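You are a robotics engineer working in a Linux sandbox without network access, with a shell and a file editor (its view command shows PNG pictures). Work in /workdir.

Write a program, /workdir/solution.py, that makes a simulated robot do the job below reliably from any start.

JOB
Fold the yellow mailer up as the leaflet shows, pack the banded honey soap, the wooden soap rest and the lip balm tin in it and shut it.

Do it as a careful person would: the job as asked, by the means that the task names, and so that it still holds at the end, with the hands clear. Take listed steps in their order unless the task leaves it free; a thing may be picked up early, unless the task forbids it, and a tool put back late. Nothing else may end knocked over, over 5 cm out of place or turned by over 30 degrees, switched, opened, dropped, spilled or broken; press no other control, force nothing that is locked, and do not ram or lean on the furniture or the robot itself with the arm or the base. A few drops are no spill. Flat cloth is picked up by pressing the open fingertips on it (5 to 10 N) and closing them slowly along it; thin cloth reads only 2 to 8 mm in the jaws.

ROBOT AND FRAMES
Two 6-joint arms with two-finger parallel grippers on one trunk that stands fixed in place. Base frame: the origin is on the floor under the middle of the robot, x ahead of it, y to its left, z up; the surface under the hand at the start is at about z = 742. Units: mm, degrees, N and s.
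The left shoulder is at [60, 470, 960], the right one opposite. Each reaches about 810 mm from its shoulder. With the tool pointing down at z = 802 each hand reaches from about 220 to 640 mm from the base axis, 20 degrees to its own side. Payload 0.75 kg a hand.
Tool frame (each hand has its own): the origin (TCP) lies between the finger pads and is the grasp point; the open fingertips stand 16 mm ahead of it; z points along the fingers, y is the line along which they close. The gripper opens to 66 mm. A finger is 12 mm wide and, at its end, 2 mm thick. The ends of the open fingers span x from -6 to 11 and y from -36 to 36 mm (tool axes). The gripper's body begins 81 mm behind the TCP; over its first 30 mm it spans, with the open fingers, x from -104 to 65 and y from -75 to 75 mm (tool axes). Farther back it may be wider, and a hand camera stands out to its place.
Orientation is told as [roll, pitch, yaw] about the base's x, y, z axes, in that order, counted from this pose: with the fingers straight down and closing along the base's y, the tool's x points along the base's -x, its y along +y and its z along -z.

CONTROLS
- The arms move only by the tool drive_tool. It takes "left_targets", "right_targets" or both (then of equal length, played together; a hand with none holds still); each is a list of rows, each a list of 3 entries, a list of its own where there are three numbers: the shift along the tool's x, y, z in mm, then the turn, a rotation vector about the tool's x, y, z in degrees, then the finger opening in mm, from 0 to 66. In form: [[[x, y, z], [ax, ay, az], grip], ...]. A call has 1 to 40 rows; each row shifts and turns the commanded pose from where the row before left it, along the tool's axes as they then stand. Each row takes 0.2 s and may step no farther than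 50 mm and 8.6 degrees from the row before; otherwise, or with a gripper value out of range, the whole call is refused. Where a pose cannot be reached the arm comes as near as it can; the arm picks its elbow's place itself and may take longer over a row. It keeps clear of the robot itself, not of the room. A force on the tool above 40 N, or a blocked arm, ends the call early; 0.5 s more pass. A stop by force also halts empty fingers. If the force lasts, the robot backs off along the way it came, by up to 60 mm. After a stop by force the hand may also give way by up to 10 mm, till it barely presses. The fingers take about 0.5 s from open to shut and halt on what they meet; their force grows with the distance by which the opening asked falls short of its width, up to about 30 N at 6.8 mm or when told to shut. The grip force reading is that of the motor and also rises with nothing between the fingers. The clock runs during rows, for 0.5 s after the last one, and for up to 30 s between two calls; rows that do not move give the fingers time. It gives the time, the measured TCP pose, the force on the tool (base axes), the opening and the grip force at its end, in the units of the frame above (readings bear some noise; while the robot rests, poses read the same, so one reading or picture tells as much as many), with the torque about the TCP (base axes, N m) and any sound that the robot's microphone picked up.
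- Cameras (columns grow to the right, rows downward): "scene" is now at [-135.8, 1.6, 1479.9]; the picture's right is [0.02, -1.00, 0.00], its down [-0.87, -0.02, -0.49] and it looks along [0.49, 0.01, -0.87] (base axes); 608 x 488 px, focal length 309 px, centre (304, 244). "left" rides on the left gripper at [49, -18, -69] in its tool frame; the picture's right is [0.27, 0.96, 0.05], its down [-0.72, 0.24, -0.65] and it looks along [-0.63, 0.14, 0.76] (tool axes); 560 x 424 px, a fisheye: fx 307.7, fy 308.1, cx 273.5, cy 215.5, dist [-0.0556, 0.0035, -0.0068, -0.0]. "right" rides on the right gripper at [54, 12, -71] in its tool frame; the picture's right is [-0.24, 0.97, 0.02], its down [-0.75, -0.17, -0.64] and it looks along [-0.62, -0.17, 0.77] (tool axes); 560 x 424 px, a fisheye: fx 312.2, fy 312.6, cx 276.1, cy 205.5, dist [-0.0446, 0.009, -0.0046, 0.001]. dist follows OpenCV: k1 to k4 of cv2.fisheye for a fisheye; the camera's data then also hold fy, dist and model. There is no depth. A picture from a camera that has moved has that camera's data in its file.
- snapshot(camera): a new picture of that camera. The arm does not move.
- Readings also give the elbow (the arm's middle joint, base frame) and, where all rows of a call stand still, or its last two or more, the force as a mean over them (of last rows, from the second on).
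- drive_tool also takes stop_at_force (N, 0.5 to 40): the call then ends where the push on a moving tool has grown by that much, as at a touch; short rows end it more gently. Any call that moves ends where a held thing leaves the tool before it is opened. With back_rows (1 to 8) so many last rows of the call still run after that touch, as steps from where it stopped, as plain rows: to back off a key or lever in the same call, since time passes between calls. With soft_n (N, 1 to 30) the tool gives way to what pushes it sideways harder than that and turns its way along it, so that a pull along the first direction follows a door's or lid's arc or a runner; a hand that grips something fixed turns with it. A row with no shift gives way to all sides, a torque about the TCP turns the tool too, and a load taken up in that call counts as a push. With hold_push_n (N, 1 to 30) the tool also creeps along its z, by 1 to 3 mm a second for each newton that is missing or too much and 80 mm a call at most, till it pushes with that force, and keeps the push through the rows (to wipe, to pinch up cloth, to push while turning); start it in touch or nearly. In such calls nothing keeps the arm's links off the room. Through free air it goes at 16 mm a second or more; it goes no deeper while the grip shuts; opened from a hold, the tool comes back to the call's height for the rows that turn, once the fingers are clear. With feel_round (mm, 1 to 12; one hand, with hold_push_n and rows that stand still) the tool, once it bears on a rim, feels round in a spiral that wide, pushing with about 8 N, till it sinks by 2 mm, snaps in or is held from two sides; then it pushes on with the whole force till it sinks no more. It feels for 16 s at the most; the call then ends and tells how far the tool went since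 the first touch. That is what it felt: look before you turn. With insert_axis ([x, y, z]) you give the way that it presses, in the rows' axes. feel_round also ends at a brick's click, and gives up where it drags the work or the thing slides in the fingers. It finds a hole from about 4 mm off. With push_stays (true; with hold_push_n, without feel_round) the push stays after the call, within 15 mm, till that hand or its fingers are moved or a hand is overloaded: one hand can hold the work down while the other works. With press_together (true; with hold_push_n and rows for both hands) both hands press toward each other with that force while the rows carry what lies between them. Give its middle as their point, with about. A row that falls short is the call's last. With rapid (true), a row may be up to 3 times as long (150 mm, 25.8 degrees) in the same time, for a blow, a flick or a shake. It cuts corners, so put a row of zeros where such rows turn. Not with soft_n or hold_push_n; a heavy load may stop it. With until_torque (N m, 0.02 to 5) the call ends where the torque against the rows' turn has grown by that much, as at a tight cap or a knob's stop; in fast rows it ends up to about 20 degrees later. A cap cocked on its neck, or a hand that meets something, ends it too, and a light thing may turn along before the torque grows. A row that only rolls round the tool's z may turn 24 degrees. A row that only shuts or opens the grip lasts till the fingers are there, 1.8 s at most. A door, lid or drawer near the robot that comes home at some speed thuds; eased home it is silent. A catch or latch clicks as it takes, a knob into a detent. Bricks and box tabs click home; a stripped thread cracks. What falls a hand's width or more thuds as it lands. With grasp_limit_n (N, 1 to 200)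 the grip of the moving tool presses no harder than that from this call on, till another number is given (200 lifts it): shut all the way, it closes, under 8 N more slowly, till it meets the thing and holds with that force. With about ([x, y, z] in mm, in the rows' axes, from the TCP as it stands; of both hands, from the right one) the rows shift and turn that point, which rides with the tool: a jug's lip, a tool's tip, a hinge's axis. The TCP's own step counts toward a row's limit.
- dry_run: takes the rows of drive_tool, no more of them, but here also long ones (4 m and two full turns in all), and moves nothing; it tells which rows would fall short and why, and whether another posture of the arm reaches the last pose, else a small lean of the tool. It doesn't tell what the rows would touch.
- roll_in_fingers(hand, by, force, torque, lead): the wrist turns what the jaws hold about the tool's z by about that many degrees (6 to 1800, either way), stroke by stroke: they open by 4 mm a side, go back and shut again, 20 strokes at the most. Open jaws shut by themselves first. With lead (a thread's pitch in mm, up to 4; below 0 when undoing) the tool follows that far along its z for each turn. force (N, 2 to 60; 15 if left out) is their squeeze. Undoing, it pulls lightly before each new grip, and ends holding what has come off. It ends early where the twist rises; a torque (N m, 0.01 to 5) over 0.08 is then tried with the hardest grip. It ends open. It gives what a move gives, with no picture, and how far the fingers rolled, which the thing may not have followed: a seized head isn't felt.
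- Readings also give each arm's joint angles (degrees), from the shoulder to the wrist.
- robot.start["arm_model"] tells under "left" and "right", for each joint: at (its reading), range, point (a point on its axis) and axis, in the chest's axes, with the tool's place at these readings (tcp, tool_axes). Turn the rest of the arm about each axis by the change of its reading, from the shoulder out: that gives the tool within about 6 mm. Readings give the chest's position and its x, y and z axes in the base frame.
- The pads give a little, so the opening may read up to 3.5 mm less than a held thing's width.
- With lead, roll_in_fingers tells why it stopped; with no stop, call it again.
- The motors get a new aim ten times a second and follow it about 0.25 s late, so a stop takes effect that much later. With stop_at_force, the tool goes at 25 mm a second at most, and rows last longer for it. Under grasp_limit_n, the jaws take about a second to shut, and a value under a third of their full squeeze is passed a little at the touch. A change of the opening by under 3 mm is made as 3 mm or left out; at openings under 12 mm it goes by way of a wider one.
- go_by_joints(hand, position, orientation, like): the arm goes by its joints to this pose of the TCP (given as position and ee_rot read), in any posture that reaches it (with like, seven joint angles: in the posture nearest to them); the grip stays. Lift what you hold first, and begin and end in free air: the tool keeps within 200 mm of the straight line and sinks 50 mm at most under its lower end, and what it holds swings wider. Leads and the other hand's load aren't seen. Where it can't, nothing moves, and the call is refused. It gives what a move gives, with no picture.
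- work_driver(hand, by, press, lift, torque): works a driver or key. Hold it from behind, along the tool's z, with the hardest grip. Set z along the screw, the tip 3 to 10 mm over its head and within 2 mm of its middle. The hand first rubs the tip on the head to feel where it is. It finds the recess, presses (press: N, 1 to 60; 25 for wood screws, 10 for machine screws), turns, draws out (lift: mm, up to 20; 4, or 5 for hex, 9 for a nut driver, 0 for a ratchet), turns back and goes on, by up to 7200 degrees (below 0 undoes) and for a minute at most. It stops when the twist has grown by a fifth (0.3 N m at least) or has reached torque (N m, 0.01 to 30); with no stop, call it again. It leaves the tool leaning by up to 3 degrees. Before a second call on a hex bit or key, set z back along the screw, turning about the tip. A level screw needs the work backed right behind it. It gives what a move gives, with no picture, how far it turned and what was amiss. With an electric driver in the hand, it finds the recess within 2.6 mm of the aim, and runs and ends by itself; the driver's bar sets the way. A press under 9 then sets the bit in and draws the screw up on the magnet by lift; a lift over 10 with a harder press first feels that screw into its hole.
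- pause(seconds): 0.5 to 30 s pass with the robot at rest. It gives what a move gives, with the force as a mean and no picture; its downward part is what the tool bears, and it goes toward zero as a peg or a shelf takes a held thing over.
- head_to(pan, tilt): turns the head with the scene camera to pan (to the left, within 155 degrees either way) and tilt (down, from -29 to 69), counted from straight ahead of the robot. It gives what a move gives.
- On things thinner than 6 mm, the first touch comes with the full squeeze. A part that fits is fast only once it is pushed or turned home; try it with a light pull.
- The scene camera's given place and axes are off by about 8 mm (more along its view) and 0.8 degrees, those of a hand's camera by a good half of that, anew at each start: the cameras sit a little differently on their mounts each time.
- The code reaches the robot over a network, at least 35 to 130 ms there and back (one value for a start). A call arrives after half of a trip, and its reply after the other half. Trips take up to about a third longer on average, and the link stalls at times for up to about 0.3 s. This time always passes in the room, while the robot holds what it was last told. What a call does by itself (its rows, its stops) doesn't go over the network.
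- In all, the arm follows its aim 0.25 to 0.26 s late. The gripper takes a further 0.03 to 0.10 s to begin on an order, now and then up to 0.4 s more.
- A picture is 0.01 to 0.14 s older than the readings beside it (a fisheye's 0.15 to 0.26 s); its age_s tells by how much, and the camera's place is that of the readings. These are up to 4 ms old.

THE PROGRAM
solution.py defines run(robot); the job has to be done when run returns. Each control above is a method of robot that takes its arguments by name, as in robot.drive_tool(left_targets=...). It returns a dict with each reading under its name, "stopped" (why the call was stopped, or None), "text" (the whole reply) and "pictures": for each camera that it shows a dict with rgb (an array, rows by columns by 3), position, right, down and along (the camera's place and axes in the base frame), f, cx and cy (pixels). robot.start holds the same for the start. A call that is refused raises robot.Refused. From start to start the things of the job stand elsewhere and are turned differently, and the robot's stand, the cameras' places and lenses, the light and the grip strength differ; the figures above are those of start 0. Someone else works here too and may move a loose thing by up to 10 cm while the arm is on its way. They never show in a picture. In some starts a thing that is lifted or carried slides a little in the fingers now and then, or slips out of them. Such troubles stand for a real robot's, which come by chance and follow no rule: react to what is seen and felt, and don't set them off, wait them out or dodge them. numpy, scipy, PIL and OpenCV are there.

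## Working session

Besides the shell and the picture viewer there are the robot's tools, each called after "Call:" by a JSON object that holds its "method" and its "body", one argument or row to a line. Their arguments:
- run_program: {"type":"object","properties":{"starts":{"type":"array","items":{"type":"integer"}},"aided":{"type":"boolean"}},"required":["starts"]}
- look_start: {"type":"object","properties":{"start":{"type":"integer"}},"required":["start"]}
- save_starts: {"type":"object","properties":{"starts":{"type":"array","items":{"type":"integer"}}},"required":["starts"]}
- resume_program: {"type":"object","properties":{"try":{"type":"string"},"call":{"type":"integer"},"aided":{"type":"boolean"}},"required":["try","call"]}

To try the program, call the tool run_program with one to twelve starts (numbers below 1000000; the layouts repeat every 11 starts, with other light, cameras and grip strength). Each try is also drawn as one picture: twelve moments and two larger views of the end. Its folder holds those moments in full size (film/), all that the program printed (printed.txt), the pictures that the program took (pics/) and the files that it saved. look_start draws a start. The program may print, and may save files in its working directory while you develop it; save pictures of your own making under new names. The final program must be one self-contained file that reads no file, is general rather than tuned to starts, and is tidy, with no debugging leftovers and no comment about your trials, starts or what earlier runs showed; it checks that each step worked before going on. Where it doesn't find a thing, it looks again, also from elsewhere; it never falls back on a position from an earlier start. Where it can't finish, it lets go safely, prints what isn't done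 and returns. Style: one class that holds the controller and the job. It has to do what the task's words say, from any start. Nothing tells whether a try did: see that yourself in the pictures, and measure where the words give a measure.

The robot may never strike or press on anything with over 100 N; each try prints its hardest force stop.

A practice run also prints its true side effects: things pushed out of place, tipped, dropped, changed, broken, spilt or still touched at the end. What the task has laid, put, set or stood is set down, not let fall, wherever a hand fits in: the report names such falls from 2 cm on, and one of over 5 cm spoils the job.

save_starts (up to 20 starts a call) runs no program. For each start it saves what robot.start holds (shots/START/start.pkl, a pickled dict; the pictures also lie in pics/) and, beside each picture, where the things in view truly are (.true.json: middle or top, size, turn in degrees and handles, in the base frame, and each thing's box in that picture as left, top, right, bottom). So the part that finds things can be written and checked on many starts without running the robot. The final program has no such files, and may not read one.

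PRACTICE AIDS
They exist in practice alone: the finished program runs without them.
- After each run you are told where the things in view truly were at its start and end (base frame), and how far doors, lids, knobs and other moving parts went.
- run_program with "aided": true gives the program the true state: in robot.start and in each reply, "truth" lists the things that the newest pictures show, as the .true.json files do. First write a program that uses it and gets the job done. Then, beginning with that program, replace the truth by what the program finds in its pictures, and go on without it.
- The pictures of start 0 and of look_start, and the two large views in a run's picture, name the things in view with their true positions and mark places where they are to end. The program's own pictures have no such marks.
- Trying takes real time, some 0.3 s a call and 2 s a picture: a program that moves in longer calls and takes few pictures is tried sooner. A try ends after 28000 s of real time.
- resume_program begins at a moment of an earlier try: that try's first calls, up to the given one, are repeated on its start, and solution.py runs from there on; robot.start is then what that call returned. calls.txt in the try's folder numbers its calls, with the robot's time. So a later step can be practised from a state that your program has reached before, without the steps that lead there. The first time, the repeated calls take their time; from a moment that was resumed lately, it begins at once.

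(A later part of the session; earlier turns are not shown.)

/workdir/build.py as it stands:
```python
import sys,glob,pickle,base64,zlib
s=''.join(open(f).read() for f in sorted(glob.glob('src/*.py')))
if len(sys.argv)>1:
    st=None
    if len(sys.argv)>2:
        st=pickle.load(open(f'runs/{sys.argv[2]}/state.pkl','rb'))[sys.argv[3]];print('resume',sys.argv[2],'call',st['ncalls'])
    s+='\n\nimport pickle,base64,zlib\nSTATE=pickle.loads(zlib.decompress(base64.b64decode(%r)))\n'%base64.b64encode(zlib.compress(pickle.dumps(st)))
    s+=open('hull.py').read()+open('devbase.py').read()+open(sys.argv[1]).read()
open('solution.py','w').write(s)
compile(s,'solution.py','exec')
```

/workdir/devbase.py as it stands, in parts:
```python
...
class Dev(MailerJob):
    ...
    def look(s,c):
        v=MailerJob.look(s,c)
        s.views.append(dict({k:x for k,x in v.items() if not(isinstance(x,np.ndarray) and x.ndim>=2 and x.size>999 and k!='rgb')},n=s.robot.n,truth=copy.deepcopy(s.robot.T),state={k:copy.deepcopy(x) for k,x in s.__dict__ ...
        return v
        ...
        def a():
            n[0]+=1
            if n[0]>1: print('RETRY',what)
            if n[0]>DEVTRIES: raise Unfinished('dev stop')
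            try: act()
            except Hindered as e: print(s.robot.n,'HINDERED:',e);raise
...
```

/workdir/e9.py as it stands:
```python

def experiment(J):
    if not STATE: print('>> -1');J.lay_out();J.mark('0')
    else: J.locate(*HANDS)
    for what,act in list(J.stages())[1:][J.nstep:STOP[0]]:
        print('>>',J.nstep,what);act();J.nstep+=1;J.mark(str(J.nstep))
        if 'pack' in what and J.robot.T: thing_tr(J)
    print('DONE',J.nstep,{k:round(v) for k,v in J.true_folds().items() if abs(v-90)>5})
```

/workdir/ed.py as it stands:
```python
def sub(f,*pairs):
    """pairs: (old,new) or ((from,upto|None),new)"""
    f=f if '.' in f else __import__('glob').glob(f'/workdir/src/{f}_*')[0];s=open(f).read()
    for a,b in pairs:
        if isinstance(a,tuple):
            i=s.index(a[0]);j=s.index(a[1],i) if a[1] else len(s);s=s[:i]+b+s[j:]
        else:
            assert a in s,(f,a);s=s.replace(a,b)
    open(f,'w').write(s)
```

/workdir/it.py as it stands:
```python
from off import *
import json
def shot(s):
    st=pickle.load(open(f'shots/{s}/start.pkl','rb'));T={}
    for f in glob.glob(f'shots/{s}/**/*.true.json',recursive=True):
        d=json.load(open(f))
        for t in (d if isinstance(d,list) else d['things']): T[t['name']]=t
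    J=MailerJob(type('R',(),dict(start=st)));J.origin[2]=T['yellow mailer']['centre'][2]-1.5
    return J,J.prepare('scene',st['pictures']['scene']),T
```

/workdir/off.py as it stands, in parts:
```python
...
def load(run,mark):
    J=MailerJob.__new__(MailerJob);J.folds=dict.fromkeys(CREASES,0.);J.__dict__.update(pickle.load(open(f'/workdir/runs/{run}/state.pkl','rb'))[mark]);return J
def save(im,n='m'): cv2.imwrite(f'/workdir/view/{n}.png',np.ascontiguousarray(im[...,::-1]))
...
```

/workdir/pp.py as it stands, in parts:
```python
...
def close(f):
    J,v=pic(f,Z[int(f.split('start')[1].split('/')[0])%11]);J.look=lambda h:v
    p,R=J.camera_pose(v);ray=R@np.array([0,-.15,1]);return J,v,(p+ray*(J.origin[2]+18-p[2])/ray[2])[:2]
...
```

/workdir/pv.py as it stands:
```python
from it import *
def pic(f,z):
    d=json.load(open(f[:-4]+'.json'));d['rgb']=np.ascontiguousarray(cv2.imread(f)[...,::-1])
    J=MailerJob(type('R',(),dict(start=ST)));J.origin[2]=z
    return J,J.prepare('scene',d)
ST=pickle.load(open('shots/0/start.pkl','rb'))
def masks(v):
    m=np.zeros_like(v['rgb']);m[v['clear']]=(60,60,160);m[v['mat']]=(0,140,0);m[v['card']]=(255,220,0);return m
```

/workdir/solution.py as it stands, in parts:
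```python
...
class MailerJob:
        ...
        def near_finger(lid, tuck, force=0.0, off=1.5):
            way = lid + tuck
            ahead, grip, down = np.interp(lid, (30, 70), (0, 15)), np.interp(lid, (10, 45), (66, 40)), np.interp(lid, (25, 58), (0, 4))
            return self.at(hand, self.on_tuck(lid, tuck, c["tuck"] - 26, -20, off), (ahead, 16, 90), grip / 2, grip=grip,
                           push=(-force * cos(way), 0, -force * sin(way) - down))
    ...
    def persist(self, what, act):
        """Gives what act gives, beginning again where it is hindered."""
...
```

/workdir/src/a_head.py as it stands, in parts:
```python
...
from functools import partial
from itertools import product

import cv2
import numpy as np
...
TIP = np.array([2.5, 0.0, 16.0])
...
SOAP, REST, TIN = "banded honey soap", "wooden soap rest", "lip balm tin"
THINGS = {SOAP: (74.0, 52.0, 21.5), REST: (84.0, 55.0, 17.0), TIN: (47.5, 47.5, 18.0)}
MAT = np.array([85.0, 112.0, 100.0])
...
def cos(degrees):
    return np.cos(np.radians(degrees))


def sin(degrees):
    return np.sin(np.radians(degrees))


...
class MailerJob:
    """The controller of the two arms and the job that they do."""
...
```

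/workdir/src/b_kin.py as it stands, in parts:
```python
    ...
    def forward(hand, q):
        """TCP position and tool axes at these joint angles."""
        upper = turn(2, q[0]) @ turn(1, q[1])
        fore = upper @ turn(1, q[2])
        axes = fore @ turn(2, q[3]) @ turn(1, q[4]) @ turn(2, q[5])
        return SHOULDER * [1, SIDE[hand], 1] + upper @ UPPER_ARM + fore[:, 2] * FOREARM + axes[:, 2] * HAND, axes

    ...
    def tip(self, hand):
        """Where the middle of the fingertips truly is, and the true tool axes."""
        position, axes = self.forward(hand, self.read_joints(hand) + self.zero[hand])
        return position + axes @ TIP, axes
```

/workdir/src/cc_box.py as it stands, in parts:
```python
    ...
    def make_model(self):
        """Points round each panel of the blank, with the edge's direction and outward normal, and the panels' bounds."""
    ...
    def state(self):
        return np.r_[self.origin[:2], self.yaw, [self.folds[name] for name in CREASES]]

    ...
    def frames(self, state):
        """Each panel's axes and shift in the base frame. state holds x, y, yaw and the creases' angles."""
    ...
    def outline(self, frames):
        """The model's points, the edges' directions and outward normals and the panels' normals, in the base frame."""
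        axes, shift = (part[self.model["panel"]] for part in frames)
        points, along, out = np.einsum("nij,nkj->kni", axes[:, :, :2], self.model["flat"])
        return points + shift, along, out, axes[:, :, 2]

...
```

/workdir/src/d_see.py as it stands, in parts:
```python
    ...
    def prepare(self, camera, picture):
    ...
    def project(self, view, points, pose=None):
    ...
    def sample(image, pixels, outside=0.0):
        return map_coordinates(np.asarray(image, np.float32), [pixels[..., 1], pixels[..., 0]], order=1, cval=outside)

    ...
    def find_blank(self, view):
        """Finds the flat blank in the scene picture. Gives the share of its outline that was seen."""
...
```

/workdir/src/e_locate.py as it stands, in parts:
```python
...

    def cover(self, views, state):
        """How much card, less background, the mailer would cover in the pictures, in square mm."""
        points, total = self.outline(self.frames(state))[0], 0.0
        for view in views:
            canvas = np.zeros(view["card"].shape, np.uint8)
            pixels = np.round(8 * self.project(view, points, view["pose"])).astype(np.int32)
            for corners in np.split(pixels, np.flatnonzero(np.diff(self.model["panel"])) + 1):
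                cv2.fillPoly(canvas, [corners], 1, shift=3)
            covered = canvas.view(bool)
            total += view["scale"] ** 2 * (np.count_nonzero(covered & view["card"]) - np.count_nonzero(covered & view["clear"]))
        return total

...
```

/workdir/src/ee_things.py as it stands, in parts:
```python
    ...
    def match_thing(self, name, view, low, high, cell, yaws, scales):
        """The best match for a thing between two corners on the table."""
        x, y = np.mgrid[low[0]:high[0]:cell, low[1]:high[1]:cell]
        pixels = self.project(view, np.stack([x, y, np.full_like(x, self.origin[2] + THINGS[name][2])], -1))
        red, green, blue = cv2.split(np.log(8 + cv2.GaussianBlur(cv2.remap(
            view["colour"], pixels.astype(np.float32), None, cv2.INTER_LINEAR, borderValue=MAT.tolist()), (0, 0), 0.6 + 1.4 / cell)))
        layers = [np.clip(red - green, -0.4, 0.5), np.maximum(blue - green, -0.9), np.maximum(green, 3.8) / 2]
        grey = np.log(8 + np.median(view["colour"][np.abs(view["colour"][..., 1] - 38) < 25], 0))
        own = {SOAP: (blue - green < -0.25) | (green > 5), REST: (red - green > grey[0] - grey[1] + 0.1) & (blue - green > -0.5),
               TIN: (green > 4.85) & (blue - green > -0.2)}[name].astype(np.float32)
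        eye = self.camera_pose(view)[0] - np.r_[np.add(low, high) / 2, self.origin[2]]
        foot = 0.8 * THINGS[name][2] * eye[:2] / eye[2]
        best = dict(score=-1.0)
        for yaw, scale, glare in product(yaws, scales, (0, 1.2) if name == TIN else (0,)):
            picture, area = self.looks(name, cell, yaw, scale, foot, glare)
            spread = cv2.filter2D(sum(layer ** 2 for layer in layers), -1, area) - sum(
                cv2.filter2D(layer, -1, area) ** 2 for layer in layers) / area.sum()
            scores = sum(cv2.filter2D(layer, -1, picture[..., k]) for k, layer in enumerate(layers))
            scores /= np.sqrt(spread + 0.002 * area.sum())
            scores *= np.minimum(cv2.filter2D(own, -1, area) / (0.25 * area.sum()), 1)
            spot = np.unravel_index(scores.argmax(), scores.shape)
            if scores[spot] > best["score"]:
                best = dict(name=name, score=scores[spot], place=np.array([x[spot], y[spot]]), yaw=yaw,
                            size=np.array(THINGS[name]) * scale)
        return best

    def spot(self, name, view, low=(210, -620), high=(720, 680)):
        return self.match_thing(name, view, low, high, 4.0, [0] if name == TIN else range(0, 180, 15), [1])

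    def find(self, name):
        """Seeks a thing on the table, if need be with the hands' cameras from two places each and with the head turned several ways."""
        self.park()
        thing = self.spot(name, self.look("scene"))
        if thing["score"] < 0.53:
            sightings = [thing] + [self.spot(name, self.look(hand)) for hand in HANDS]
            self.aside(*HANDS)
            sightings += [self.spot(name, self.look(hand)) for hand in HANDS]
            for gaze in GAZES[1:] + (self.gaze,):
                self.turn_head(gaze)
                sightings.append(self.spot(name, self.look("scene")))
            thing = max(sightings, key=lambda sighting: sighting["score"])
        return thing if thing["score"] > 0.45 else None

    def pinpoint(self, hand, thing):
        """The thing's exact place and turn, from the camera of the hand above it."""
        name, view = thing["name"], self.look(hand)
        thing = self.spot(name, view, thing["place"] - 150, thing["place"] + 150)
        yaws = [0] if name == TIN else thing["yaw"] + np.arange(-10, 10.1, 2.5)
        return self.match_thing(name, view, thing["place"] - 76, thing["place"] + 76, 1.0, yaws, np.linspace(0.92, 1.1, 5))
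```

```bash
cd /workdir && cat > pd.py <<'EOF'
from pp import *
ims=[]
for f in ['085_start130/pics/078_right','081_start127/pics/470_right','073_start108/pics/076_right','081_start1055/pics/075_right','075_start117/pics/399_right','071_start44/pics/402_right']:
    J,v,c=close(f'runs/{f}.png');x,y=np.mgrid[-100:100:1.,-100:100:1.]
    px=J.project(v,np.stack([x+c[0],y+c[1],np.full_like(x,J.origin[2]+18)],-1)).astype(np.float32)
    im=cv2.remap(v['colour'],px,None,cv2.INTER_LINEAR);m=cv2.remap(masks(v),px,None,0)
    lab=im[(im[...,2]>np.percentile(im[...,2],99))].mean(0);print(f,'label',lab,'card',np.median(v['colour'][v['card']],0))
    ims.append(np.vstack([np.clip(im,0,255).astype(np.uint8),m]))
save(np.hstack(ims))
EOF
python3 pd.py
```

```text
085_start130/pics/078_right label [142.3 159.9 147.4] card [132.6 122.1  47.4]
081_start127/pics/470_right label [113.3 137.1 139.7] card [68.7 63.7  7.3]
073_start108/pics/076_right label [154.1 169.1 162.4] card [130.6 118.   37.9]
081_start1055/pics/075_right label [169.6 186.9 209.5] card [165.6 152.7  53.6]
075_start117/pics/399_right label [196.  239.  226.7] card [119.4  95.4  56.6]
071_start44/pics/402_right label [142.  182.1 162. ] card [109.4  89.2  40. ]
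```

View /workdir/view/m.png

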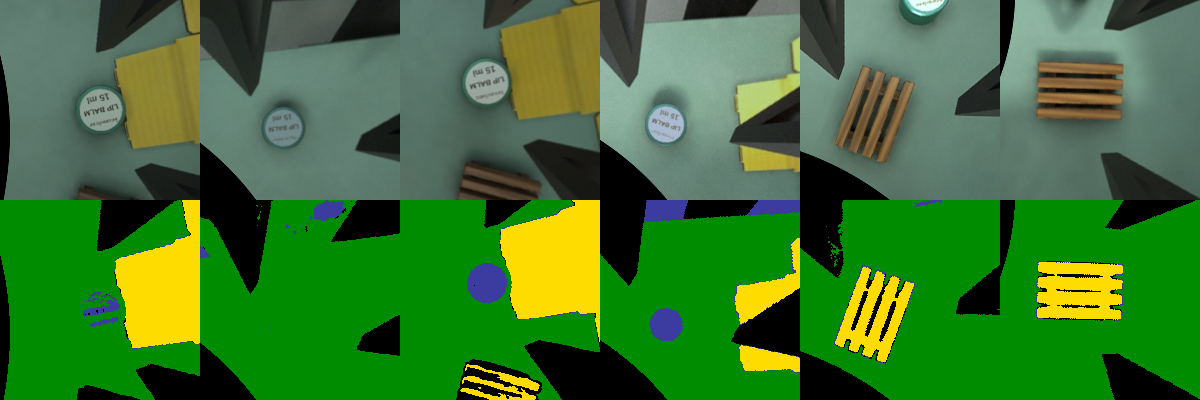

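```bash
cd /workdir && python3 - <<'EOF'
from ed import sub
sub('e',('''    def cover(self, views, state):''','''    def silhouette(self, view, points):
        """The pixels that the panels cover when their outline has these points."""
        canvas = np.zeros(view["card"].shape, np.uint8)
        pixels = np.round(8 * self.project(view, points, view.get("pose"))).astype(np.int32)
        for corners in np.split(pixels, np.flatnonzero(np.diff(self.model["panel"])) + 1):
            cv2.fillPoly(canvas, [corners], 1, shift=3)
        return canvas

    def cover(self, views, state):'''),
('''            canvas = np.zeros(view["card"].shape, np.uint8)
            pixels = np.round(8 * self.project(view, points, view["pose"])).astype(np.int32)
            for corners in np.split(pixels, np.flatnonzero(np.diff(self.model["panel"])) + 1):
                cv2.fillPoly(canvas, [corners], 1, shift=3)
            covered = canvas.view(bool)
''','''            covered = self.silhouette(view, points).view(bool)
'''))
sub('ee',('''                            size=np.array(THINGS[name]) * scale)
''','''                            size=np.array(THINGS[name]) * scale, view=view)
'''),
('''    def spot(self, name, view, low=(210, -620), high=(720, 680)):
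        return self.match_thing(name, view, low, high, 4.0, [0] if name == TIN else range(0, 180, 15), [1])
''','''    def without_mailer(self, view):
        """The picture with the mailer painted over like the mat, so that a thing beside it stands out."""
        shape = self.silhouette(view, self.outline(self.frames(self.state()))[0])
        margin = np.ones((9, 9) if view["camera"] == "scene" else (31, 31))
        card = cv2.dilate(view["card"].astype(np.uint8), np.ones((3, 3)))
        mailer = cv2.erode(shape, margin) | (cv2.dilate(shape, margin) & card)
        return dict(view, colour=np.where(mailer[..., None], MAT, view["colour"]).astype(np.float32))

    def spot(self, name, view, low=(210, -620), high=(720, 680)):
        yaws = [0] if name == TIN else range(0, 180, 15)
        return max((self.match_thing(name, version, low, high, 4.0, yaws, [1]) for version in (view, self.without_mailer(view))),
                   key=itemgetter("score"))
'''),('key=lambda sighting: sighting["score"]','key=itemgetter("score")'),
(('''    def pinpoint(self''',None),'''    def pinpoint(self, hand, thing):
        """The thing's exact place and turn, from the camera of the hand above it. Only a clear match counts as a sign that it has moved."""
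        name = thing["name"]
        seen = self.spot(name, self.look(hand), thing["place"] - 150, thing["place"] + 150)
        if seen["score"] > 0.53:
            thing = seen
        yaws = [0] if name == TIN else thing["yaw"] + np.arange(-10, 10.1, 2.5)
        return self.match_thing(name, seen["view"], thing["place"] - 76, thing["place"] + 76, 1.0, yaws, np.linspace(0.92, 1.1, 5))
'''))
sub('a',('from itertools import product\n','from itertools import product\nfrom operator import itemgetter\n'))
EOF
cat > st.py <<'EOF'
"""true and best false coarse scores of the things in the pictures of dev runs, plain and with the mailer painted out"""
from pv import *
from multiprocessing import Pool
def one(run):
    out=[]
    for v in pickle.load(open(f'runs/{run}/views.pkl','rb')):
        if 'group' in v or not v['state']['zero']['left'].any() or not v['truth']: continue
        J=MailerJob(type('R',(),dict(start=ST)));J.__dict__.update(v['state']);J.model=J.make_model();h=v['camera']
        for n in THINGS:
            if n not in v['truth']: continue
            c=np.array(v['truth'][n]['centre'][:2]);lo,hi=np.array((210,-620)),np.array((720,680))
            if np.linalg.norm(c-J.origin[:2])<100: continue
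            if h!='scene':
                p,R=J.forward(h,v['joints'][h]+J.zero[h]);tip=p+R@TIP
                if np.linalg.norm(tip[:2]-c)>25 or abs(tip[2]-J.origin[2]-100)>15: continue
                lo,hi=c-150,c+150
            elif n!=TIN and v['n']%4: continue
            J.read_joints=lambda k:v['joints'][k];J.read_pose=lambda k:J.forward(k,v['joints'][k])
            w=J.prepare(h,v);r=[]
            for ver in (w,J.without_mailer(w)):
                t=J.match_thing(n,ver,lo,hi,4.0,[0] if n==TIN else range(0,180,15),[1])
                r+=[t['score'],np.linalg.norm(t['place']-c)]
                px=J.project(w,np.array([[*(c+(44 if n==TIN else 62)*np.array([cos(a),sin(a)])),J.origin[2]+12] for a in range(0,360,20)]))
                col=ver['colour'].copy();cv2.fillPoly(col,[px.astype(np.int32)],np.median([J.sample(l,px) for l in cv2.split(col)],1).tolist())
                r+=[J.match_thing(n,dict(ver,colour=col),lo,hi,4.0,[0] if n==TIN else range(0,180,15),[1])['score']]
            out.append((n,h=='scene',f"{run}/{v['n']}",r))
    return out
if __name__=='__main__':
    R=sum(Pool(2).map(one,[d[5:] for a in sys.argv[1:] for d in sorted(glob.glob(f'runs/{a}*'))]),[])
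    for n in THINGS:
      for sc in (True,False):
        L=[x for x in R if x[0]==n and x[1]==sc];a=np.array([x[3] for x in L])
        print(n,'scene' if sc else 'hand',len(a))
        for k in (0,3): print('   true',np.percentile(a[:,k],[0,5,50])*100,'false',np.percentile(a[:,k+2],[50,95,100])*100,L[a[:,k].argmin()][2],L[a[:,k+2].argmax()][2],'off',[x[2][9:] for x in L if x[3][k+1]>20][:5])
EOF
time timeout 560 python3 st.py 085 084 081 071
```

```text
banded honey soap scene 64
   true [69.9 70.2 75.8] false [40.7 46.4 47.8] 084_start128/84 081_start127/160 off []
   true [69.9 70.2 75.8] false [41.  46.4 47.8] 084_start128/84 081_start127/160 off []
banded honey soap hand 17
   true [70.2 74.9 81.9] false [ 7.2 35.1 40.1] 081_start127/380 081_start120/420 off []
   true [70.2 74.9 81.9] false [ 7.2 35.1 40.1] 081_start127/380 081_start120/420 off []
wooden soap rest scene 67
   true [73.2 77.4 84.1] false [13.5 24.1 27.3] 071_start44/52 084_start132/52 off []
   true [73.2 77.4 84.1] false [13.7 24.1 27.3] 071_start44/52 084_start132/52 off []
wooden soap rest hand 31
   true [76.7 84.5 87.9] false [ 0.   9.2 13.6] 071_start44/370 081_start120/82 off []
   true [76.7 84.5 87.9] false [0.  0.  0.2] 071_start44/370 081_start1004/403 off []
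lip balm tin scene 227
   true [56.9 61.5 78.8] false [44.4 53.  57.6] 071_start40/50 071_start40/96 off ['40/50', '40/52', '40/54']
   true [65.3 66.2 79.7] false [44.4 53.  57.6] 081_start127/207 071_start40/96 off []
lip balm tin hand 29
   true [27.7 27.8 70.9] false [22.8 34.3 37.7] 085_start130/62 071_start45/58 off []
   true [53.9 55.6 77.3] false [23.3 34.3 37.7] 081_start127/436 071_start45/58 off []
real	1m56.278s
user	3m17.265s
sys	0m1.592s
```

```bash
cd /workdir && cat > t2.py <<'EOF'
from it import *
import os
from multiprocessing import Pool
def one(s):
    J,v,T=shot(s)
    D=(lambda d:d if isinstance(d,list) else d['things'])(json.load(open(f'shots/{s}/pics/000_scene.true.json')))
    if TIN not in {t['name'] for t in D}: return
    J.find_blank(v);J.model=J.make_model();c=np.array(T[TIN]['centre'][:2])
    t=J.spot(TIN,v,c-110,c+110)
    if np.linalg.norm(t['place']-c)<45: c=t['place']
    px=J.project(v,np.array([[*(c+44*np.array([cos(a),sin(a)])),J.origin[2]+12] for a in range(0,360,20)]))
    col=v['colour'].copy();cv2.fillPoly(col,[px.astype(np.int32)],np.median([J.sample(l,px) for l in cv2.split(col)],1).tolist())
    f=J.spot(TIN,dict(v,colour=col));n=min(D,key=lambda d:np.linalg.norm(np.array(d.get('centre',d.get('top')))[:2]-f['place']))
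    return s,t['score'],f['score'],f['place'],n['name'],np.linalg.norm(np.array(n.get('centre',n.get('top')))[:2]-f['place'])
if __name__=='__main__':
    R=[r for r in Pool(2).map(one,sorted(map(int,os.listdir('shots')))) if r]
    print(len(R),np.percentile([r[1] for r in R],[0,5,50])*100,np.percentile([r[2] for r in R],[50,95,100])*100)
    for r in sorted(R,key=lambda r:r[1]-r[2])[:10]: print('%d %.2f %.2f %s %s %d'%r)
EOF
time python3 t2.py
```

```text
140 [53.2 71.2 83.9] [46.9 51.6 57. ]
1087 0.53 0.47 [586. 604.] banded honey soap 241
1036 0.77 0.56 [714. 420.] banded honey soap 256
1096 0.68 0.47 [682. 384.] banded honey soap 269
1091 0.78 0.55 [718. 416.] banded honey soap 259
1084 0.67 0.43 [638. 552.] banded honey soap 280
127 0.68 0.45 [618. 572.] banded honey soap 273
1030 0.68 0.44 [ 362. -260.] yellow mailer right inner wall 55
1004 0.71 0.46 [ 690. -384.] wooden soap rest 230
1021 0.73 0.47 [ 718. -620.] wooden soap rest 483
1055 0.71 0.45 [ 698. -296.] wooden soap rest 194
real	0m34.339s
user	1m3.016s
sys	0m0.717s
```

```bash
cd /workdir && python3 - <<'EOF'
from ed import sub
sub('ee',('if thing["score"] < 0.53:','if thing["score"] < 0.6:'),('if seen["score"] > 0.53:','if seen["score"] > 0.5:'))
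EOF
python3 build.py && cp solution.py final_v4.py && python3 -m pyflakes solution.py; awk 'length>140' solution.py | cut -c1-80
python3 build.py e9.py
```

```text
        self.move(hand, dict(above, tip=above["tip"] + (-20, 220 * SIDE[hand], 1
python3.13: No module named pyflakes
```

Call:
{"method": "run_program", "body": {
  "starts": [130,137],
  "aided": true
}}

```text
start 130: the program ran to its end; ended at 1244 s after 528 calls; force stops 0; side effects: none; picture: runs/086_start130/film.png
truly, at the start (base frame, mm): yellow mailer middle [364.0, 71.0, 732.0], turned -77.0 degrees; banded honey soap middle [410.0, 439.0, 742.0], turned 116.0 degrees; yellow mailer inside top [368.0, 72.0, 734.0], turned -77.0 degrees; wooden soap rest middle [544.0, -169.0, 740.0], turned -102.0 degrees; lip balm tin middle [427.0, -184.0, 739.0], turned -75.0 degrees; yellow mailer left outer wall middle [334.0, 205.0, 732.0], turned to -0.0 degrees (shut 90.0, open 0.0); yellow mailer left wall top middle [326.0, 238.0, 732.0], turned to 0.0 degrees (shut 90.0, open 0.0); yellow mailer left back ear middle [419.0, 214.0, 732.0], turned to 0.0 degrees (shut 90.0, open 0.0); yellow mailer left inner wall middle [319.0, 271.0, 732.0], turned to 0.0 degrees (shut 90.0, open 0.0); yellow mailer left front ear middle [253.0, 177.0, 732.0], turned to -0.0 degrees (shut 90.0, open 0.0); yellow mailer left lid wing middle [505.0, 224.0, 732.0], turned to 0.0 degrees (shut 90.0, open 0.0); yellow mailer back wall middle [448.0, 90.0, 732.0], turned to -0.0 degrees (shut 90.0, open 0.0); yellow mailer right front ear middle [310.0, -72.0, 732.0], turned to -0.0 degrees (shut 90.0, open 0.0); yellow mailer right wall top middle [402.0, -96.0, 732.0], turned to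 0.0 degrees (shut 90.0, open 0.0); yellow mailer right outer wall middle [395.0, -63.0, 732.0], turned to 0.0 degrees (shut 90.0, open 0.0); yellow mailer right inner wall middle [410.0, -129.0, 732.0], turned to 0.0 degrees (shut 90.0, open 0.0)
truly, at the end (base frame, mm): yellow mailer right wall top middle [376.0, -116.0, 794.0], turned to 93.3 degrees (shut 90.0, open 0.0); yellow mailer left wall top middle [387.0, 90.0, 794.0], turned to 93.5 degrees (shut 90.0, open 0.0); yellow mailer right outer wall middle [375.0, -119.0, 763.0], turned to 89.6 degrees (shut 90.0, open 0.0); yellow mailer right inner wall middle [376.0, -112.0, 763.0], turned to 86.0 degrees (shut 90.0, open 0.0); yellow mailer right lid wing middle [377.0, -104.0, 769.0], turned to 98.5 degrees (shut 90.0, open 0.0); yellow mailer left outer wall middle [387.0, 94.0, 763.0], turned to 89.6 degrees (shut 90.0, open 0.0); yellow mailer left inner wall middle [387.0, 86.0, 763.0], turned to 85.8 degrees (shut 90.0, open 0.0); yellow mailer lid middle [382.0, -13.0, 792.0], turned to 91.2 degrees (shut 90.0, open 0.0); yellow mailer front wall middle [326.0, -10.0, 763.0], turned to 89.2 degrees (shut 90.0, open 0.0); kitchen roll middle [433.0, 637.0, 846.0], turned -45.0 degrees; mailer leaflet middle [735.0, 425.0, 864.0], turned -74.0 degrees; charcoal soap middle [395.0, -297.0, 474.0], turned -85.0 degrees; carrot soap middle [390.0, -243.0, 474.0], turned -87.0 degrees; lavender soap middle [401.0, -351.0, 474.0], turned -83.0 degrees
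truly, parts that move: yellow mailer left outer wall turns from 90 (shut) to 0 (open) degrees: -0 at the start, -1.6 to 90.5 on the way, 89.6 at the end; yellow mailer left wall top turns from 90 (shut) to 0 (open) degrees: 0 at the start, 0 to 99.2 on the way, 93.5 at the end; yellow mailer left back ear turns from 90 (shut) to 0 (open) degrees: 0 at the start, 0 to 172 on the way, 89.5 at the end; yellow mailer left inner wall turns from 90 (shut) to 0 (open) degrees: 0 at the start, 0 to 106.1 on the way, 85.8 at the end; yellow mailer left front ear turns from 90 (shut) to 0 (open) degrees: -0 at the start, -77.3 to 172 on the way, 89.5 at the end; yellow mailer left lid wing turns from 90 (shut) to 0 (open) degrees: 0 at the start, 0 to 167.4 on the way, 97.1 at the end; yellow mailer back wall turns from 90 (shut) to 0 (open) degrees: -0 at the start, -0 to 136.2 on the way, 91.2 at the end; yellow mailer right front ear turns from 90 (shut) to 0 (open) degrees: -0 at the start, -77.3 to 172 on the way, 89.5 at the end

start 137: the program ran to its end; ended at 1266 s after 542 calls; force stops 0; side effects: none; picture: runs/086_start137/film.png
truly, at the start (base frame, mm): yellow mailer middle [359.0, 95.0, 743.0], turned -140.0 degrees; banded honey soap middle [340.0, 411.0, 752.0], turned -4.0 degrees; yellow mailer inside top [361.0, 92.0, 744.0], turned -140.0 degrees; wooden soap rest middle [499.0, -246.0, 750.0], turned -101.0 degrees; lip balm tin middle [368.0, -230.0, 750.0], turned -104.0 degrees; yellow mailer right lid wing middle [392.0, -106.0, 743.0], turned to 0.0 degrees (shut 90.0, open 0.0); yellow mailer right back ear middle [327.0, -44.0, 743.0], turned to 0.0 degrees (shut 90.0, open 0.0); yellow mailer lid middle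 [471.0, -37.0, 743.0], turned to -0.0 degrees (shut 90.0, open 0.0); yellow mailer tuck flap middle [525.0, -100.0, 743.0], turned to -0.0 degrees (shut 90.0, open 0.0); yellow mailer left front ear middle [390.0, 235.0, 743.0], turned to -0.0 degrees (shut 90.0, open 0.0); yellow mailer front wall middle [302.0, 162.0, 743.0], turned to 0.0 degrees (shut 90.0, open 0.0); yellow mailer left outer wall middle [453.0, 176.0, 743.0], turned to -0.0 degrees (shut 90.0, open 0.0); yellow mailer back wall middle [416.0, 29.0, 743.0], turned to -0.0 degrees (shut 90.0, open 0.0); yellow mailer left wall top middle [480.0, 199.0, 743.0], turned to 0.0 degrees (shut 90.0, open 0.0); yellow mailer left inner wall middle [506.0, 221.0, 743.0], turned to 0.0 degrees (shut 90.0, open 0.0); yellow mailer right outer wall middle [264.0, 15.0, 743.0], turned to -0.0 degrees (shut 90.0, open 0.0)
truly, at the end (base frame, mm): yellow mailer right wall top middle [356.0, -102.0, 806.0], turned to 93.7 degrees (shut 90.0, open 0.0); yellow mailer left wall top middle [375.0, 77.0, 806.0], turned to 93.6 degrees (shut 90.0, open 0.0); yellow mailer right outer wall middle [355.0, -105.0, 775.0], turned to 89.6 degrees (shut 90.0, open 0.0); yellow mailer right inner wall middle [356.0, -98.0, 774.0], turned to 85.7 degrees (shut 90.0, open 0.0); yellow mailer left outer wall middle [376.0, 80.0, 775.0], turned to 89.6 degrees (shut 90.0, open 0.0); yellow mailer right lid wing middle [357.0, -91.0, 780.0], turned to 97.4 degrees (shut 90.0, open 0.0); yellow mailer left inner wall middle [375.0, 73.0, 774.0], turned to 85.7 degrees (shut 90.0, open 0.0); yellow mailer lid middle [366.0, -12.0, 803.0], turned to 91.3 degrees (shut 90.0, open 0.0); yellow mailer front wall middle [309.0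, -6.0, 774.0], turned to 89.3 degrees (shut 90.0, open 0.0); surface cleaner bottle middle [373.0, 606.0, 854.0], turned 84.0 degrees; kitchen roll middle [685.0, -407.0, 856.0], turned -75.0 degrees; mailer leaflet middle [658.0, 461.0, 874.0], turned -78.0 degrees
truly, parts that move: yellow mailer right lid wing turns from 90 (shut) to 0 (open) degrees: 0 at the start, 0 to 166.9 on the way, 97.4 at the end; yellow mailer right back ear turns from 90 (shut) to 0 (open) degrees: 0 at the start, 0 to 172 on the way, 89.5 at the end; yellow mailer lid turns from 90 (shut) to 0 (open) degrees: -0 at the start, -6.1 to 91.3 on the way, 91.3 at the end; yellow mailer tuck flap turns from 90 (shut) to 0 (open) degrees: -0 at the start, -0 to 114.9 on the way, 88.3 at the end; yellow mailer left front ear turns from 90 (shut) to 0 (open) degrees: -0 at the start, -76.8 to 172 on the way, 89.5 at the end; yellow mailer front wall turns from 90 (shut) to 0 (open) degrees: 0 at the start, -23.1 to 162.2 on the way, 89.3 at the end; yellow mailer left outer wall turns from 90 (shut) to 0 (open) degrees: -0 at the start, -2.4 to 90.4 on the way, 89.6 at the end; yellow mailer back wall turns from 90 (shut) to 0 (open) degrees: -0 at the start, -0 to 137.4 on the way, 91.1 at the end
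```

```bash
cd /workdir && ./q 2 150 10; grep -h " pin " runs/086*/printed.txt | cut -c1-90; cat src/j_lid.py
```

```text
## 086_start130
-1: SURVEY [363. 72.3 730.6] 13 [214. 111.1 61.8] [-3. 0.7 -1.4]
-1: SURVEY [387.4 2.3 730.9] 1 [213.8 110.9 61.8] [-3.6 0.7 -1.1]
1: RETRY folding the front wall
16: DONE 17 {'left lid wing': 97, 'right lid wing': 98}
## 086_start137
-1: SURVEY [358.3 96.9 740.4] -50 [186.6 112.6 63. ] [0.7 1.9 -2.6]
-1: RETRY drawing the blank into place
-1: SURVEY [390.4 4.8 740.5] -2 [186.7 112.7 63.1] [0.6 1.8 -2.5]
1: RETRY folding the front wall
16: DONE 17 {'right lid wing': 97, 'left lid wing': 99}
62 pin  tin 0.81>0.83 [ 424. -185.] y0 w48 err[-0.  -0.3] y75 w51.0
84 pin rest 0.89>0.89 [ 542. -172.] y78 w51 err[ 1.  -2.3] y-1 w51.0
377 pin soap 0.78>0.91 [407. 437.] y115 w55 err[ 0.6 -1.3] y-1 w55.0
406 pin rest 0.90>0.88 [ 543. -271.] y0 w51 err[ 1.6 -0.3] y-0 w51.0
433 pin  tin 0.80>0.82 [ 454. -285.] y0 w48 err[ 0.6 -1.3] y-74 w51.0
61 pin  tin 0.80>0.81 [ 366. -228.] y0 w44 err[-1.3  0.1] y-76 w44.0
84 pin rest 0.84>0.83 [ 498. -244.] y80 w56 err[-0.3  0.1] y1 w56.0
87 pin rest 0.83>0.83 [ 498. -244.] y80 w56 err[-0.3  0.1] y1 w56.0
385 pin soap 0.81>0.87 [340. 413.] y-2 w48 err[0.6 0.2] y1 w49.0
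414 pin rest 0.87>0.84 [ 489. -291.] y0 w56 err[-0.4  0.2] y-0 w56.0
417 pin rest 0.84>0.84 [ 490. -292.] y0 w56 err[ 0.6 -0.8] y-0 w56.0
446 pin  tin 0.78>0.80 [ 361. -313.] y0 w44 err[-0.4  0.2] y-75 w44.0

    # ------------------------------------------------------------------ lid

    def hold_lid(self, hand):
        """Takes the upright lid from above, over the tuck flap, and presses the mailer on the table with it."""
        c = self.cut(self.size)

        def above(height, v=5, u=0, **more):
            return self.at(hand, (c["a"] + u, v, c["h"] + c["lid"] + height), (0, 16, 90), **more)
        self.move(hand, above(c["tuck"] + 25, 190, -60, grip=66), above(c["tuck"] + 22, 20), free=True)
        self.move(hand, above(-8, step=12), free=True)
        self.move(hand, dict(grip=0, wait=3), dict(push=-7 * UP))

    def fold_wing(self, hand):
        """One finger walks a wing round to the inside of the upright lid, then the jaws pinch it flat."""
        c = self.cut(self.size)

        def round_wing(radius, t, off=(0, 0, 0), **more):
            point = (c["a"] - radius * sin(t), c["lid_b"] + radius * cos(t), c["h"] + 0.56 * c["lid"])
            return self.at(hand, np.add(point, off), (0, 62, -90), **more)

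        def finger(t, off=(0, 0, 0), force=0.0):
            radius = c["wing"] - np.interp(t, (90, 140), (15, 20))
            grip = np.clip(radius * sin(t) + 26, 15, 66)
            return round_wing(radius, t, off, jaw=-grip / 2, grip=grip, push=(-force * cos(t), -force * sin(t), 0))
        self.move(hand, finger(0, (0, 30, 85)), finger(0, (25, 35, 30)), dict(finger(0, (25, 0, 0)), step=15), free=True)
        self.move(hand, *[finger(t, force=np.interp(t, (-10, 30), (0, 2.5))) for t in range(-10, 151, 20)], step=4)
        self.move(hand, round_wing(28, 172, grip=24), dict(grip=9.5, wait=3), step=5)
        self.dwell(6)
        self.move(hand, *[finger(t) for t in (160, 130, 100, 70)], finger(70, (0, 60, 25)), step=10)

    def hold_side(self, hand, force=13):
        """Presses the mailer on the table with both fingertips on the top of a side wall."""
        def top(above, out=0.0, **more):
            return self.at(hand, (32 - self.size[1] / 2, self.size[0] / 2 - 6 + out, self.size[2] + 5 + above), (0, 24, 90), **more)
        self.move(hand, top(60, 70, grip=46), top(12, step=12), top(10), free=True)
        self.settle(hand)
        self.move(hand, top(0, step=3), dict(push=-force * UP, wait=1))

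    def on_tuck(self, lid, tuck, radius, v, off=0.0):
        """A point this far along the tuck flap and off its outer face, with the lid and the flap at these angles."""
        c = self.cut(self.size)
        return np.array([c["a"] - c["lid"] * sin(lid) - radius * sin(lid + tuck) + off * cos(lid + tuck), v,
                         c["h"] + CARD / 2 + c["lid"] * cos(lid) + radius * cos(lid + tuck) + off * sin(lid + tuck)])

    def bend_tuck(self, hand):
        """Takes the tuck flap and bends it square, and no farther, as its spring is to hold the lid shut."""
        def pinched(t, radius=18, **more):
            lid = -t / 9
            return self.at(hand, self.on_tuck(lid, t, radius, 10 + radius / 2), (0, 22, -90, -lid - t), **more)
        above = pinched(0, 80, grip=60)
        self.move(hand, dict(above, tip=above["tip"] + (-50, 150 * SIDE[hand], 0)), above, free=True)
        self.move(hand, pinched(0, step=12), free=True)
        self.move(hand, dict(grip=0, wait=3), *[pinched(t, push=-3 * UP) for t in range(0, 97, 12)])
        self.dwell(5)
        self.move(hand, pinched(75), pinched(58), dict(grip=40, wait=2), pinched(58, 80, step=12))

    def tuck_in(self, hand):
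        """Brings the lid down with its front edge in the open jaws, so that the tuck flap goes in behind the front wall."""
        c = self.cut(self.size)

        def near_finger(lid, tuck, force=0.0, off=1.5):
            way = lid + tuck
            ahead, grip, down = np.interp(lid, (30, 70), (0, 15)), np.interp(lid, (10, 45), (66, 40)), np.interp(lid, (25, 58), (0, 4))
            return self.at(hand, self.on_tuck(lid, tuck, c["tuck"] - 26, -20, off), (ahead, 16, 90), grip / 2, grip=grip,
                           push=(-force * cos(way), 0, -force * sin(way) - down))
        lid, tuck = self.folds["lid"], self.folds["tuck flap"]
        above = near_finger(lid, tuck, off=45)
        self.move(hand, dict(above, tip=above["tip"] + (-20, 220 * SIDE[hand], 15)), above, dict(near_finger(lid, tuck, off=10), step=10), free=True)
        self.settle(hand)
        self.move(hand, *[near_finger(max(down, lid + 3), max(bent, tuck + 8), force)
                          for down, bent, force in ((0, 0, 1), (10, 78, 2.5), (25, 92, 3.5))], step=4)
        force = 3.5
        for down, bent in ((40, 104), (52, 112), (58, 112), (64, 112), (71, 112)):
            self.move(hand, near_finger(max(down, lid + 3), bent, force), step=3)
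            force = np.clip(force + (3 - self.miss(hand)[0]) / 4, 0.5, 5)
        self.move(hand, self.on_lid(hand, 72, 3, 5, 44), step=3)
        self.let_go(OTHER[hand], rise=30, out=50)

    def on_lid(self, hand, lid, force, ahead=-5, grip=66):
        """A station with the far fingertip on the lid when it stands at this angle."""
        c = self.cut(self.size)
        radius = c["lid"] - 38
        point = (c["a"] - radius * sin(lid), -20, c["h"] + CARD + radius * cos(lid))
        return self.at(hand, point, (ahead, 16, 90), -grip / 2, grip=grip, push=-force * UP)

    def press_lid(self, hand):
        self.move(hand, *[self.on_lid(hand, lid, force) for lid, force in ((76, 3), (90, 5), (90, 11))], step=3)
        self.dwell(8)
        self.let_go(hand, rise=50)
```

```bash
cd /workdir && python3 - <<'EOF'
from ed import sub
sub('j',('''15)), above, dict(near_finger(lid, tuck, off=10), step=10), free=True)''','''15)), above,
                  dict(near_finger(lid, tuck, off=10), step=10), free=True)'''))
EOF
python3 build.py && cp solution.py final_v4.py && grep -n "truth\|pickle\|open(" solution.py; wc -l solution.py
```

```text
1662 solution.py
```

Call:
{"method": "run_program", "body": {
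  "starts": [139,140,141,142,143,144,145,146,147,148,149]
}}

```text
start 139: the program ran to its end; ended at 1335 s after 612 calls; force stops 0; side effects: none; picture: runs/087_start139/film.png
truly, at the start (base frame, mm): yellow mailer middle [315.0, -46.0, 746.0], turned -92.0 degrees; banded honey soap middle [414.0, 356.0, 756.0], turned 8.0 degrees; yellow mailer inside top [320.0, -46.0, 747.0], turned -92.0 degrees; wooden soap rest middle [434.0, -347.0, 753.0], turned 163.0 degrees; lip balm tin middle [307.0, -301.0, 753.0], turned -76.0 degrees; yellow mailer right back ear middle [395.0, -175.0, 746.0], turned to 0.0 degrees (shut 90.0, open 0.0); yellow mailer right lid wing middle [480.0, -167.0, 746.0], turned to 0.0 degrees (shut 90.0, open 0.0); yellow mailer right inner wall middle [308.0, -246.0, 746.0], turned to 0.0 degrees (shut 90.0, open 0.0); yellow mailer right wall top middle [310.0, -214.0, 746.0], turned to 0.0 degrees (shut 90.0, open 0.0); yellow mailer left outer wall middle [320.0, 89.0, 746.0], turned to -0.0 degrees (shut 90.0, open 0.0); yellow mailer left back ear middle [403.0, 77.0, 746.0], turned to 0.0 degrees (shut 90.0, open 0.0); yellow mailer right outer wall middle [311.0, -181.0, 746.0], turned to 0.0 degrees (shut 90.0, open 0.0); yellow mailer back wall middle [401.0, -49.0, 746.0], turned to -0.0 degrees (shut 90.0, open 0.0); yellow mailer left wall top middle [321.0, 122.0, 746.0], turned to 0.0 degrees (shut 90.0, open 0.0); yellow mailer left front ear middle [236.0, 83.0, 746.0], turned to -0.0 degrees (shut 90.0, open 0.0); yellow mailer left inner wall middle [322.0, 155.0, 746.0], turned to 0.0 degrees (shut 90.0, open 0.0)
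truly, at the end (base frame, mm): yellow mailer right wall top middle [369.0, -106.0, 805.0], turned to 92.8 degrees (shut 90.0, open 0.0); yellow mailer left wall top middle [368.0, 97.0, 805.0], turned to 93.0 degrees (shut 90.0, open 0.0); yellow mailer right outer wall middle [369.0, -110.0, 776.0], turned to 89.5 degrees (shut 90.0, open 0.0); yellow mailer right inner wall middle [369.0, -103.0, 776.0], turned to 86.5 degrees (shut 90.0, open 0.0); yellow mailer left outer wall middle [368.0, 101.0, 776.0], turned to 89.5 degrees (shut 90.0, open 0.0); yellow mailer right lid wing middle [370.0, -95.0, 781.0], turned to 98.0 degrees (shut 90.0, open 0.0); yellow mailer left inner wall middle [368.0, 94.0, 776.0], turned to 86.3 degrees (shut 90.0, open 0.0); yellow mailer lid middle [369.0, -4.0, 803.0], turned to 91.5 degrees (shut 90.0, open 0.0); yellow mailer front wall middle [313.0, -5.0, 775.0], turned to 89.4 degrees (shut 90.0, open 0.0)
truly, parts that move: yellow mailer right back ear turns from 90 (shut) to 0 (open) degrees: 0 at the start, 0 to 172 on the way, 89.5 at the end; yellow mailer right lid wing turns from 90 (shut) to 0 (open) degrees: 0 at the start, 0 to 167.4 on the way, 98 at the end; yellow mailer right inner wall turns from 90 (shut) to 0 (open) degrees: 0 at the start, -0.1 to 101.2 on the way, 86.5 at the end; yellow mailer right wall top turns from 90 (shut) to 0 (open) degrees: 0 at the start, 0 to 98 on the way, 92.8 at the end; yellow mailer left outer wall turns from 90 (shut) to 0 (open) degrees: -0 at the start, -2.3 to 90.5 on the way, 89.5 at the end; yellow mailer left back ear turns from 90 (shut) to 0 (open) degrees: 0 at the start, -0.1 to 172 on the way, 89.5 at the end; yellow mailer right outer wall turns from 90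 (shut) to 0 (open) degrees: 0 at the start, -0.5 to 90.5 on the way, 89.5 at the end; yellow mailer back wall turns from 90 (shut) to 0 (open) degrees: -0 at the start, -0 to 137.1 on the way, 91.3 at the end
Not right yet after drawing the blank into place.
Not right yet after folding the front wall.
Not right yet after shutting the lid.
Not right yet after shutting the lid.
Not right yet after shutting the lid.
Not right yet after shutting the lid.
Stopped: shutting the lid did not work. Not done: shut the lid.

start 140: the program ran to its end; ended at 1188 s after 521 calls; force stops 0; side effects: none; picture: runs/087_start140/film.png
truly, at the start (base frame, mm): yellow mailer middle [359.0, 61.0, 737.0], turned -83.0 degrees; banded honey soap middle [392.0, 392.0, 746.0], turned 99.0 degrees; yellow mailer inside top [363.0, 61.0, 739.0], turned -83.0 degrees; wooden soap rest middle [529.0, -192.0, 744.0], turned -116.0 degrees; lip balm tin middle [343.0, -193.0, 745.0], turned -103.0 degrees; yellow mailer left outer wall middle [345.0, 184.0, 737.0], turned to -0.0 degrees (shut 90.0, open 0.0); yellow mailer left back ear middle [426.0, 186.0, 737.0], turned to 0.0 degrees (shut 90.0, open 0.0); yellow mailer left wall top middle [341.0, 215.0, 737.0], turned to 0.0 degrees (shut 90.0, open 0.0); yellow mailer left inner wall middle [337.0, 246.0, 737.0], turned to 0.0 degrees (shut 90.0, open 0.0); yellow mailer back wall middle [441.0, 70.0, 737.0], turned to -0.0 degrees (shut 90.0, open 0.0); yellow mailer left front ear middle [265.0, 167.0, 737.0], turned to -0.0 degrees (shut 90.0, open 0.0); yellow mailer left lid wing middle [509.0, 184.0, 737.0], turned to 0.0 degrees (shut 90.0, open 0.0); yellow mailer right inner wall middle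 [381.0, -124.0, 737.0], turned to 0.0 degrees (shut 90.0, open 0.0); yellow mailer right wall top middle [377.0, -94.0, 737.0], turned to 0.0 degrees (shut 90.0, open 0.0); yellow mailer right front ear middle [292.0, -65.0, 737.0], turned to -0.0 degrees (shut 90.0, open 0.0); yellow mailer right outer wall middle [374.0, -63.0, 737.0], turned to -0.0 degrees (shut 90.0, open 0.0)
truly, at the end (base frame, mm): yellow mailer right wall top middle [362.0, -89.0, 793.0], turned to 93.4 degrees (shut 90.0, open 0.0); yellow mailer left wall top middle [386.0, 97.0, 793.0], turned to 93.5 degrees (shut 90.0, open 0.0); yellow mailer right outer wall middle [362.0, -92.0, 765.0], turned to 89.5 degrees (shut 90.0, open 0.0); yellow mailer left outer wall middle [387.0, 100.0, 765.0], turned to 89.5 degrees (shut 90.0, open 0.0); yellow mailer right inner wall middle [363.0, -85.0, 765.0], turned to 85.9 degrees (shut 90.0, open 0.0); yellow mailer right lid wing middle [364.0, -78.0, 770.0], turned to 96.8 degrees (shut 90.0, open 0.0); yellow mailer left inner wall middle [386.0, 93.0, 765.0], turned to 85.8 degrees (shut 90.0, open 0.0); yellow mailer lid middle [375.0, 4.0, 791.0], turned to 91.2 degrees (shut 90.0, open 0.0); yellow mailer front wall middle [320.0, 11.0, 765.0], turned to 89.1 degrees (shut 90.0, open 0.0); kitchen roll middle [664.0, -332.0, 851.0], turned -89.0 degrees; mailer leaflet middle [679.0, 371.0, 868.0], turned -70.0 degrees
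truly, parts that move: yellow mailer left outer wall turns from 90 (shut) to 0 (open) degrees: -0 at the start, -1.9 to 90.6 on the way, 89.5 at the end; yellow mailer left back ear turns from 90 (shut) to 0 (open) degrees: 0 at the start, -0.1 to 172 on the way, 89.5 at the end; yellow mailer left wall top turns from 90 (shut) to 0 (open) degrees: 0 at the start, 0 to 99.1 on the way, 93.5 at the end; yellow mailer left inner wall turns from 90 (shut) to 0 (open) degrees: 0 at the start, 0 to 109.2 on the way, 85.8 at the end; yellow mailer back wall turns from 90 (shut) to 0 (open) degrees: -0 at the start, -0 to 136.8 on the way, 91.3 at the end; yellow mailer left front ear turns from 90 (shut) to 0 (open) degrees: -0 at the start, -76.2 to 172 on the way, 89.5 at the end; yellow mailer left lid wing turns from 90 (shut) to 0 (open) degrees: 0 at the start, 0 to 166.7 on the way, 97.3 at the end; yellow mailer right inner wall turns from 90 (shut) to 0 (open) degrees: 0 at the start, 0 to 100.7 on the way, 85.9 at the end
Not right yet after folding the front wall.

start 141: the program ran to its end; ended at 1217 s after 516 calls; force stops 0; side effects: none; picture: runs/087_start141/film.png
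truly, at the start (base frame, mm): yellow mailer middle [364.0, 71.0, 732.0], turned -77.0 degrees; banded honey soap middle [410.0, 439.0, 742.0], turned 116.0 degrees; yellow mailer inside top [368.0, 72.0, 734.0], turned -77.0 degrees; wooden soap rest middle [544.0, -169.0, 740.0], turned -102.0 degrees; lip balm tin middle [427.0, -184.0, 739.0], turned -75.0 degrees; yellow mailer left back ear middle [419.0, 214.0, 732.0], turned to 0.0 degrees (shut 90.0, open 0.0); yellow mailer left wall top middle [326.0, 238.0, 732.0], turned to 0.0 degrees (shut 90.0, open 0.0); yellow mailer left inner wall middle [319.0, 271.0, 732.0], turned to 0.0 degrees (shut 90.0, open 0.0); yellow mailer left outer wall middle [334.0, 205.0, 732.0], turned to -0.0 degrees (shut 90.0, open 0.0); yellow mailer left lid wing middle [505.0, 224.0, 732.0], turned to 0.0 degrees (shut 90.0, open 0.0); yellow mailer left front ear middle [253.0, 176.0, 732.0], turned to -0.0 degrees (shut 90.0, open 0.0); yellow mailer back wall middle [448.0, 90.0, 732.0], turned to -0.0 degrees (shut 90.0, open 0.0); yellow mailer right front ear middle [310.0, -72.0, 732.0], turned to -0.0 degrees (shut 90.0, open 0.0); yellow mailer lid middle [531.0, 109.0, 732.0], turned to -0.0 degrees (shut 90.0, open 0.0); yellow mailer front wall middle [280.0, 52.0, 732.0], turned to 0.0 degrees (shut 90.0, open 0.0); yellow mailer right outer wall middle [395.0, -63.0, 732.0], turned to 0.0 degrees (shut 90.0, open 0.0)
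truly, at the end (base frame, mm): yellow mailer right wall top middle [380.0, -109.0, 794.0], turned to 91.2 degrees (shut 90.0, open 0.0); yellow mailer left wall top middle [381.0, 97.0, 794.0], turned to 93.1 degrees (shut 90.0, open 0.0); yellow mailer right outer wall middle [380.0, -113.0, 763.0], turned to 89.6 degrees (shut 90.0, open 0.0); yellow mailer left outer wall middle [381.0, 101.0, 763.0], turned to 89.6 degrees (shut 90.0, open 0.0); yellow mailer right inner wall middle [380.0, -105.0, 763.0], turned to 88.1 degrees (shut 90.0, open 0.0); yellow mailer left inner wall middle [381.0, 93.0, 763.0], turned to 86.2 degrees (shut 90.0, open 0.0); yellow mailer lid middle [381.0, -6.0, 792.0], turned to 91.3 degrees (shut 90.0, open 0.0); yellow mailer front wall middle [324.0, -6.0, 763.0], turned to 89.3 degrees (shut 90.0, open 0.0); kitchen roll middle [433.0, 637.0, 846.0], turned -45.0 degrees; mailer leaflet middle [735.0, 425.0, 864.0], turned -74.0 degrees; carrot soap middle [390.0, -243.0, 474.0], turned -87.0 degrees; charcoal soap middle [395.0, -297.0, 474.0], turned -85.0 degrees
truly, parts that move: yellow mailer left back ear turns from 90 (shut) to 0 (open) degrees: 0 at the start, -0.1 to 172 on the way, 89.5 at the end; yellow mailer left wall top turns from 90 (shut) to 0 (open) degrees: 0 at the start, 0 to 99 on the way, 93.1 at the end; yellow mailer left inner wall turns from 90 (shut) to 0 (open) degrees: 0 at the start, 0 to 108 on the way, 86.2 at the end; yellow mailer left outer wall turns from 90 (shut) to 0 (open) degrees: -0 at the start, -1.5 to 90.5 on the way, 89.6 at the end; yellow mailer left lid wing turns from 90 (shut) to 0 (open) degrees: 0 at the start, 0 to 167.1 on the way, 97.5 at the end; yellow mailer left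 front ear turns from 90 (shut) to 0 (open) degrees: -0 at the start, -78.1 to 172 on the way, 89.5 at the end; yellow mailer back wall turns from 90 (shut) to 0 (open) degrees: -0 at the start, -0 to 136.1 on the way, 91.1 at the end; yellow mailer right front ear turns from 90 (shut) to 0 (open) degrees: -0 at the start, -78.1 to 172 on the way, 89.5 at the end
Not right yet after folding the front wall.

start 142: the program ran to its end; ended at 1238 s after 534 calls; force stops 0; side effects: none; picture: runs/087_start142/film.png
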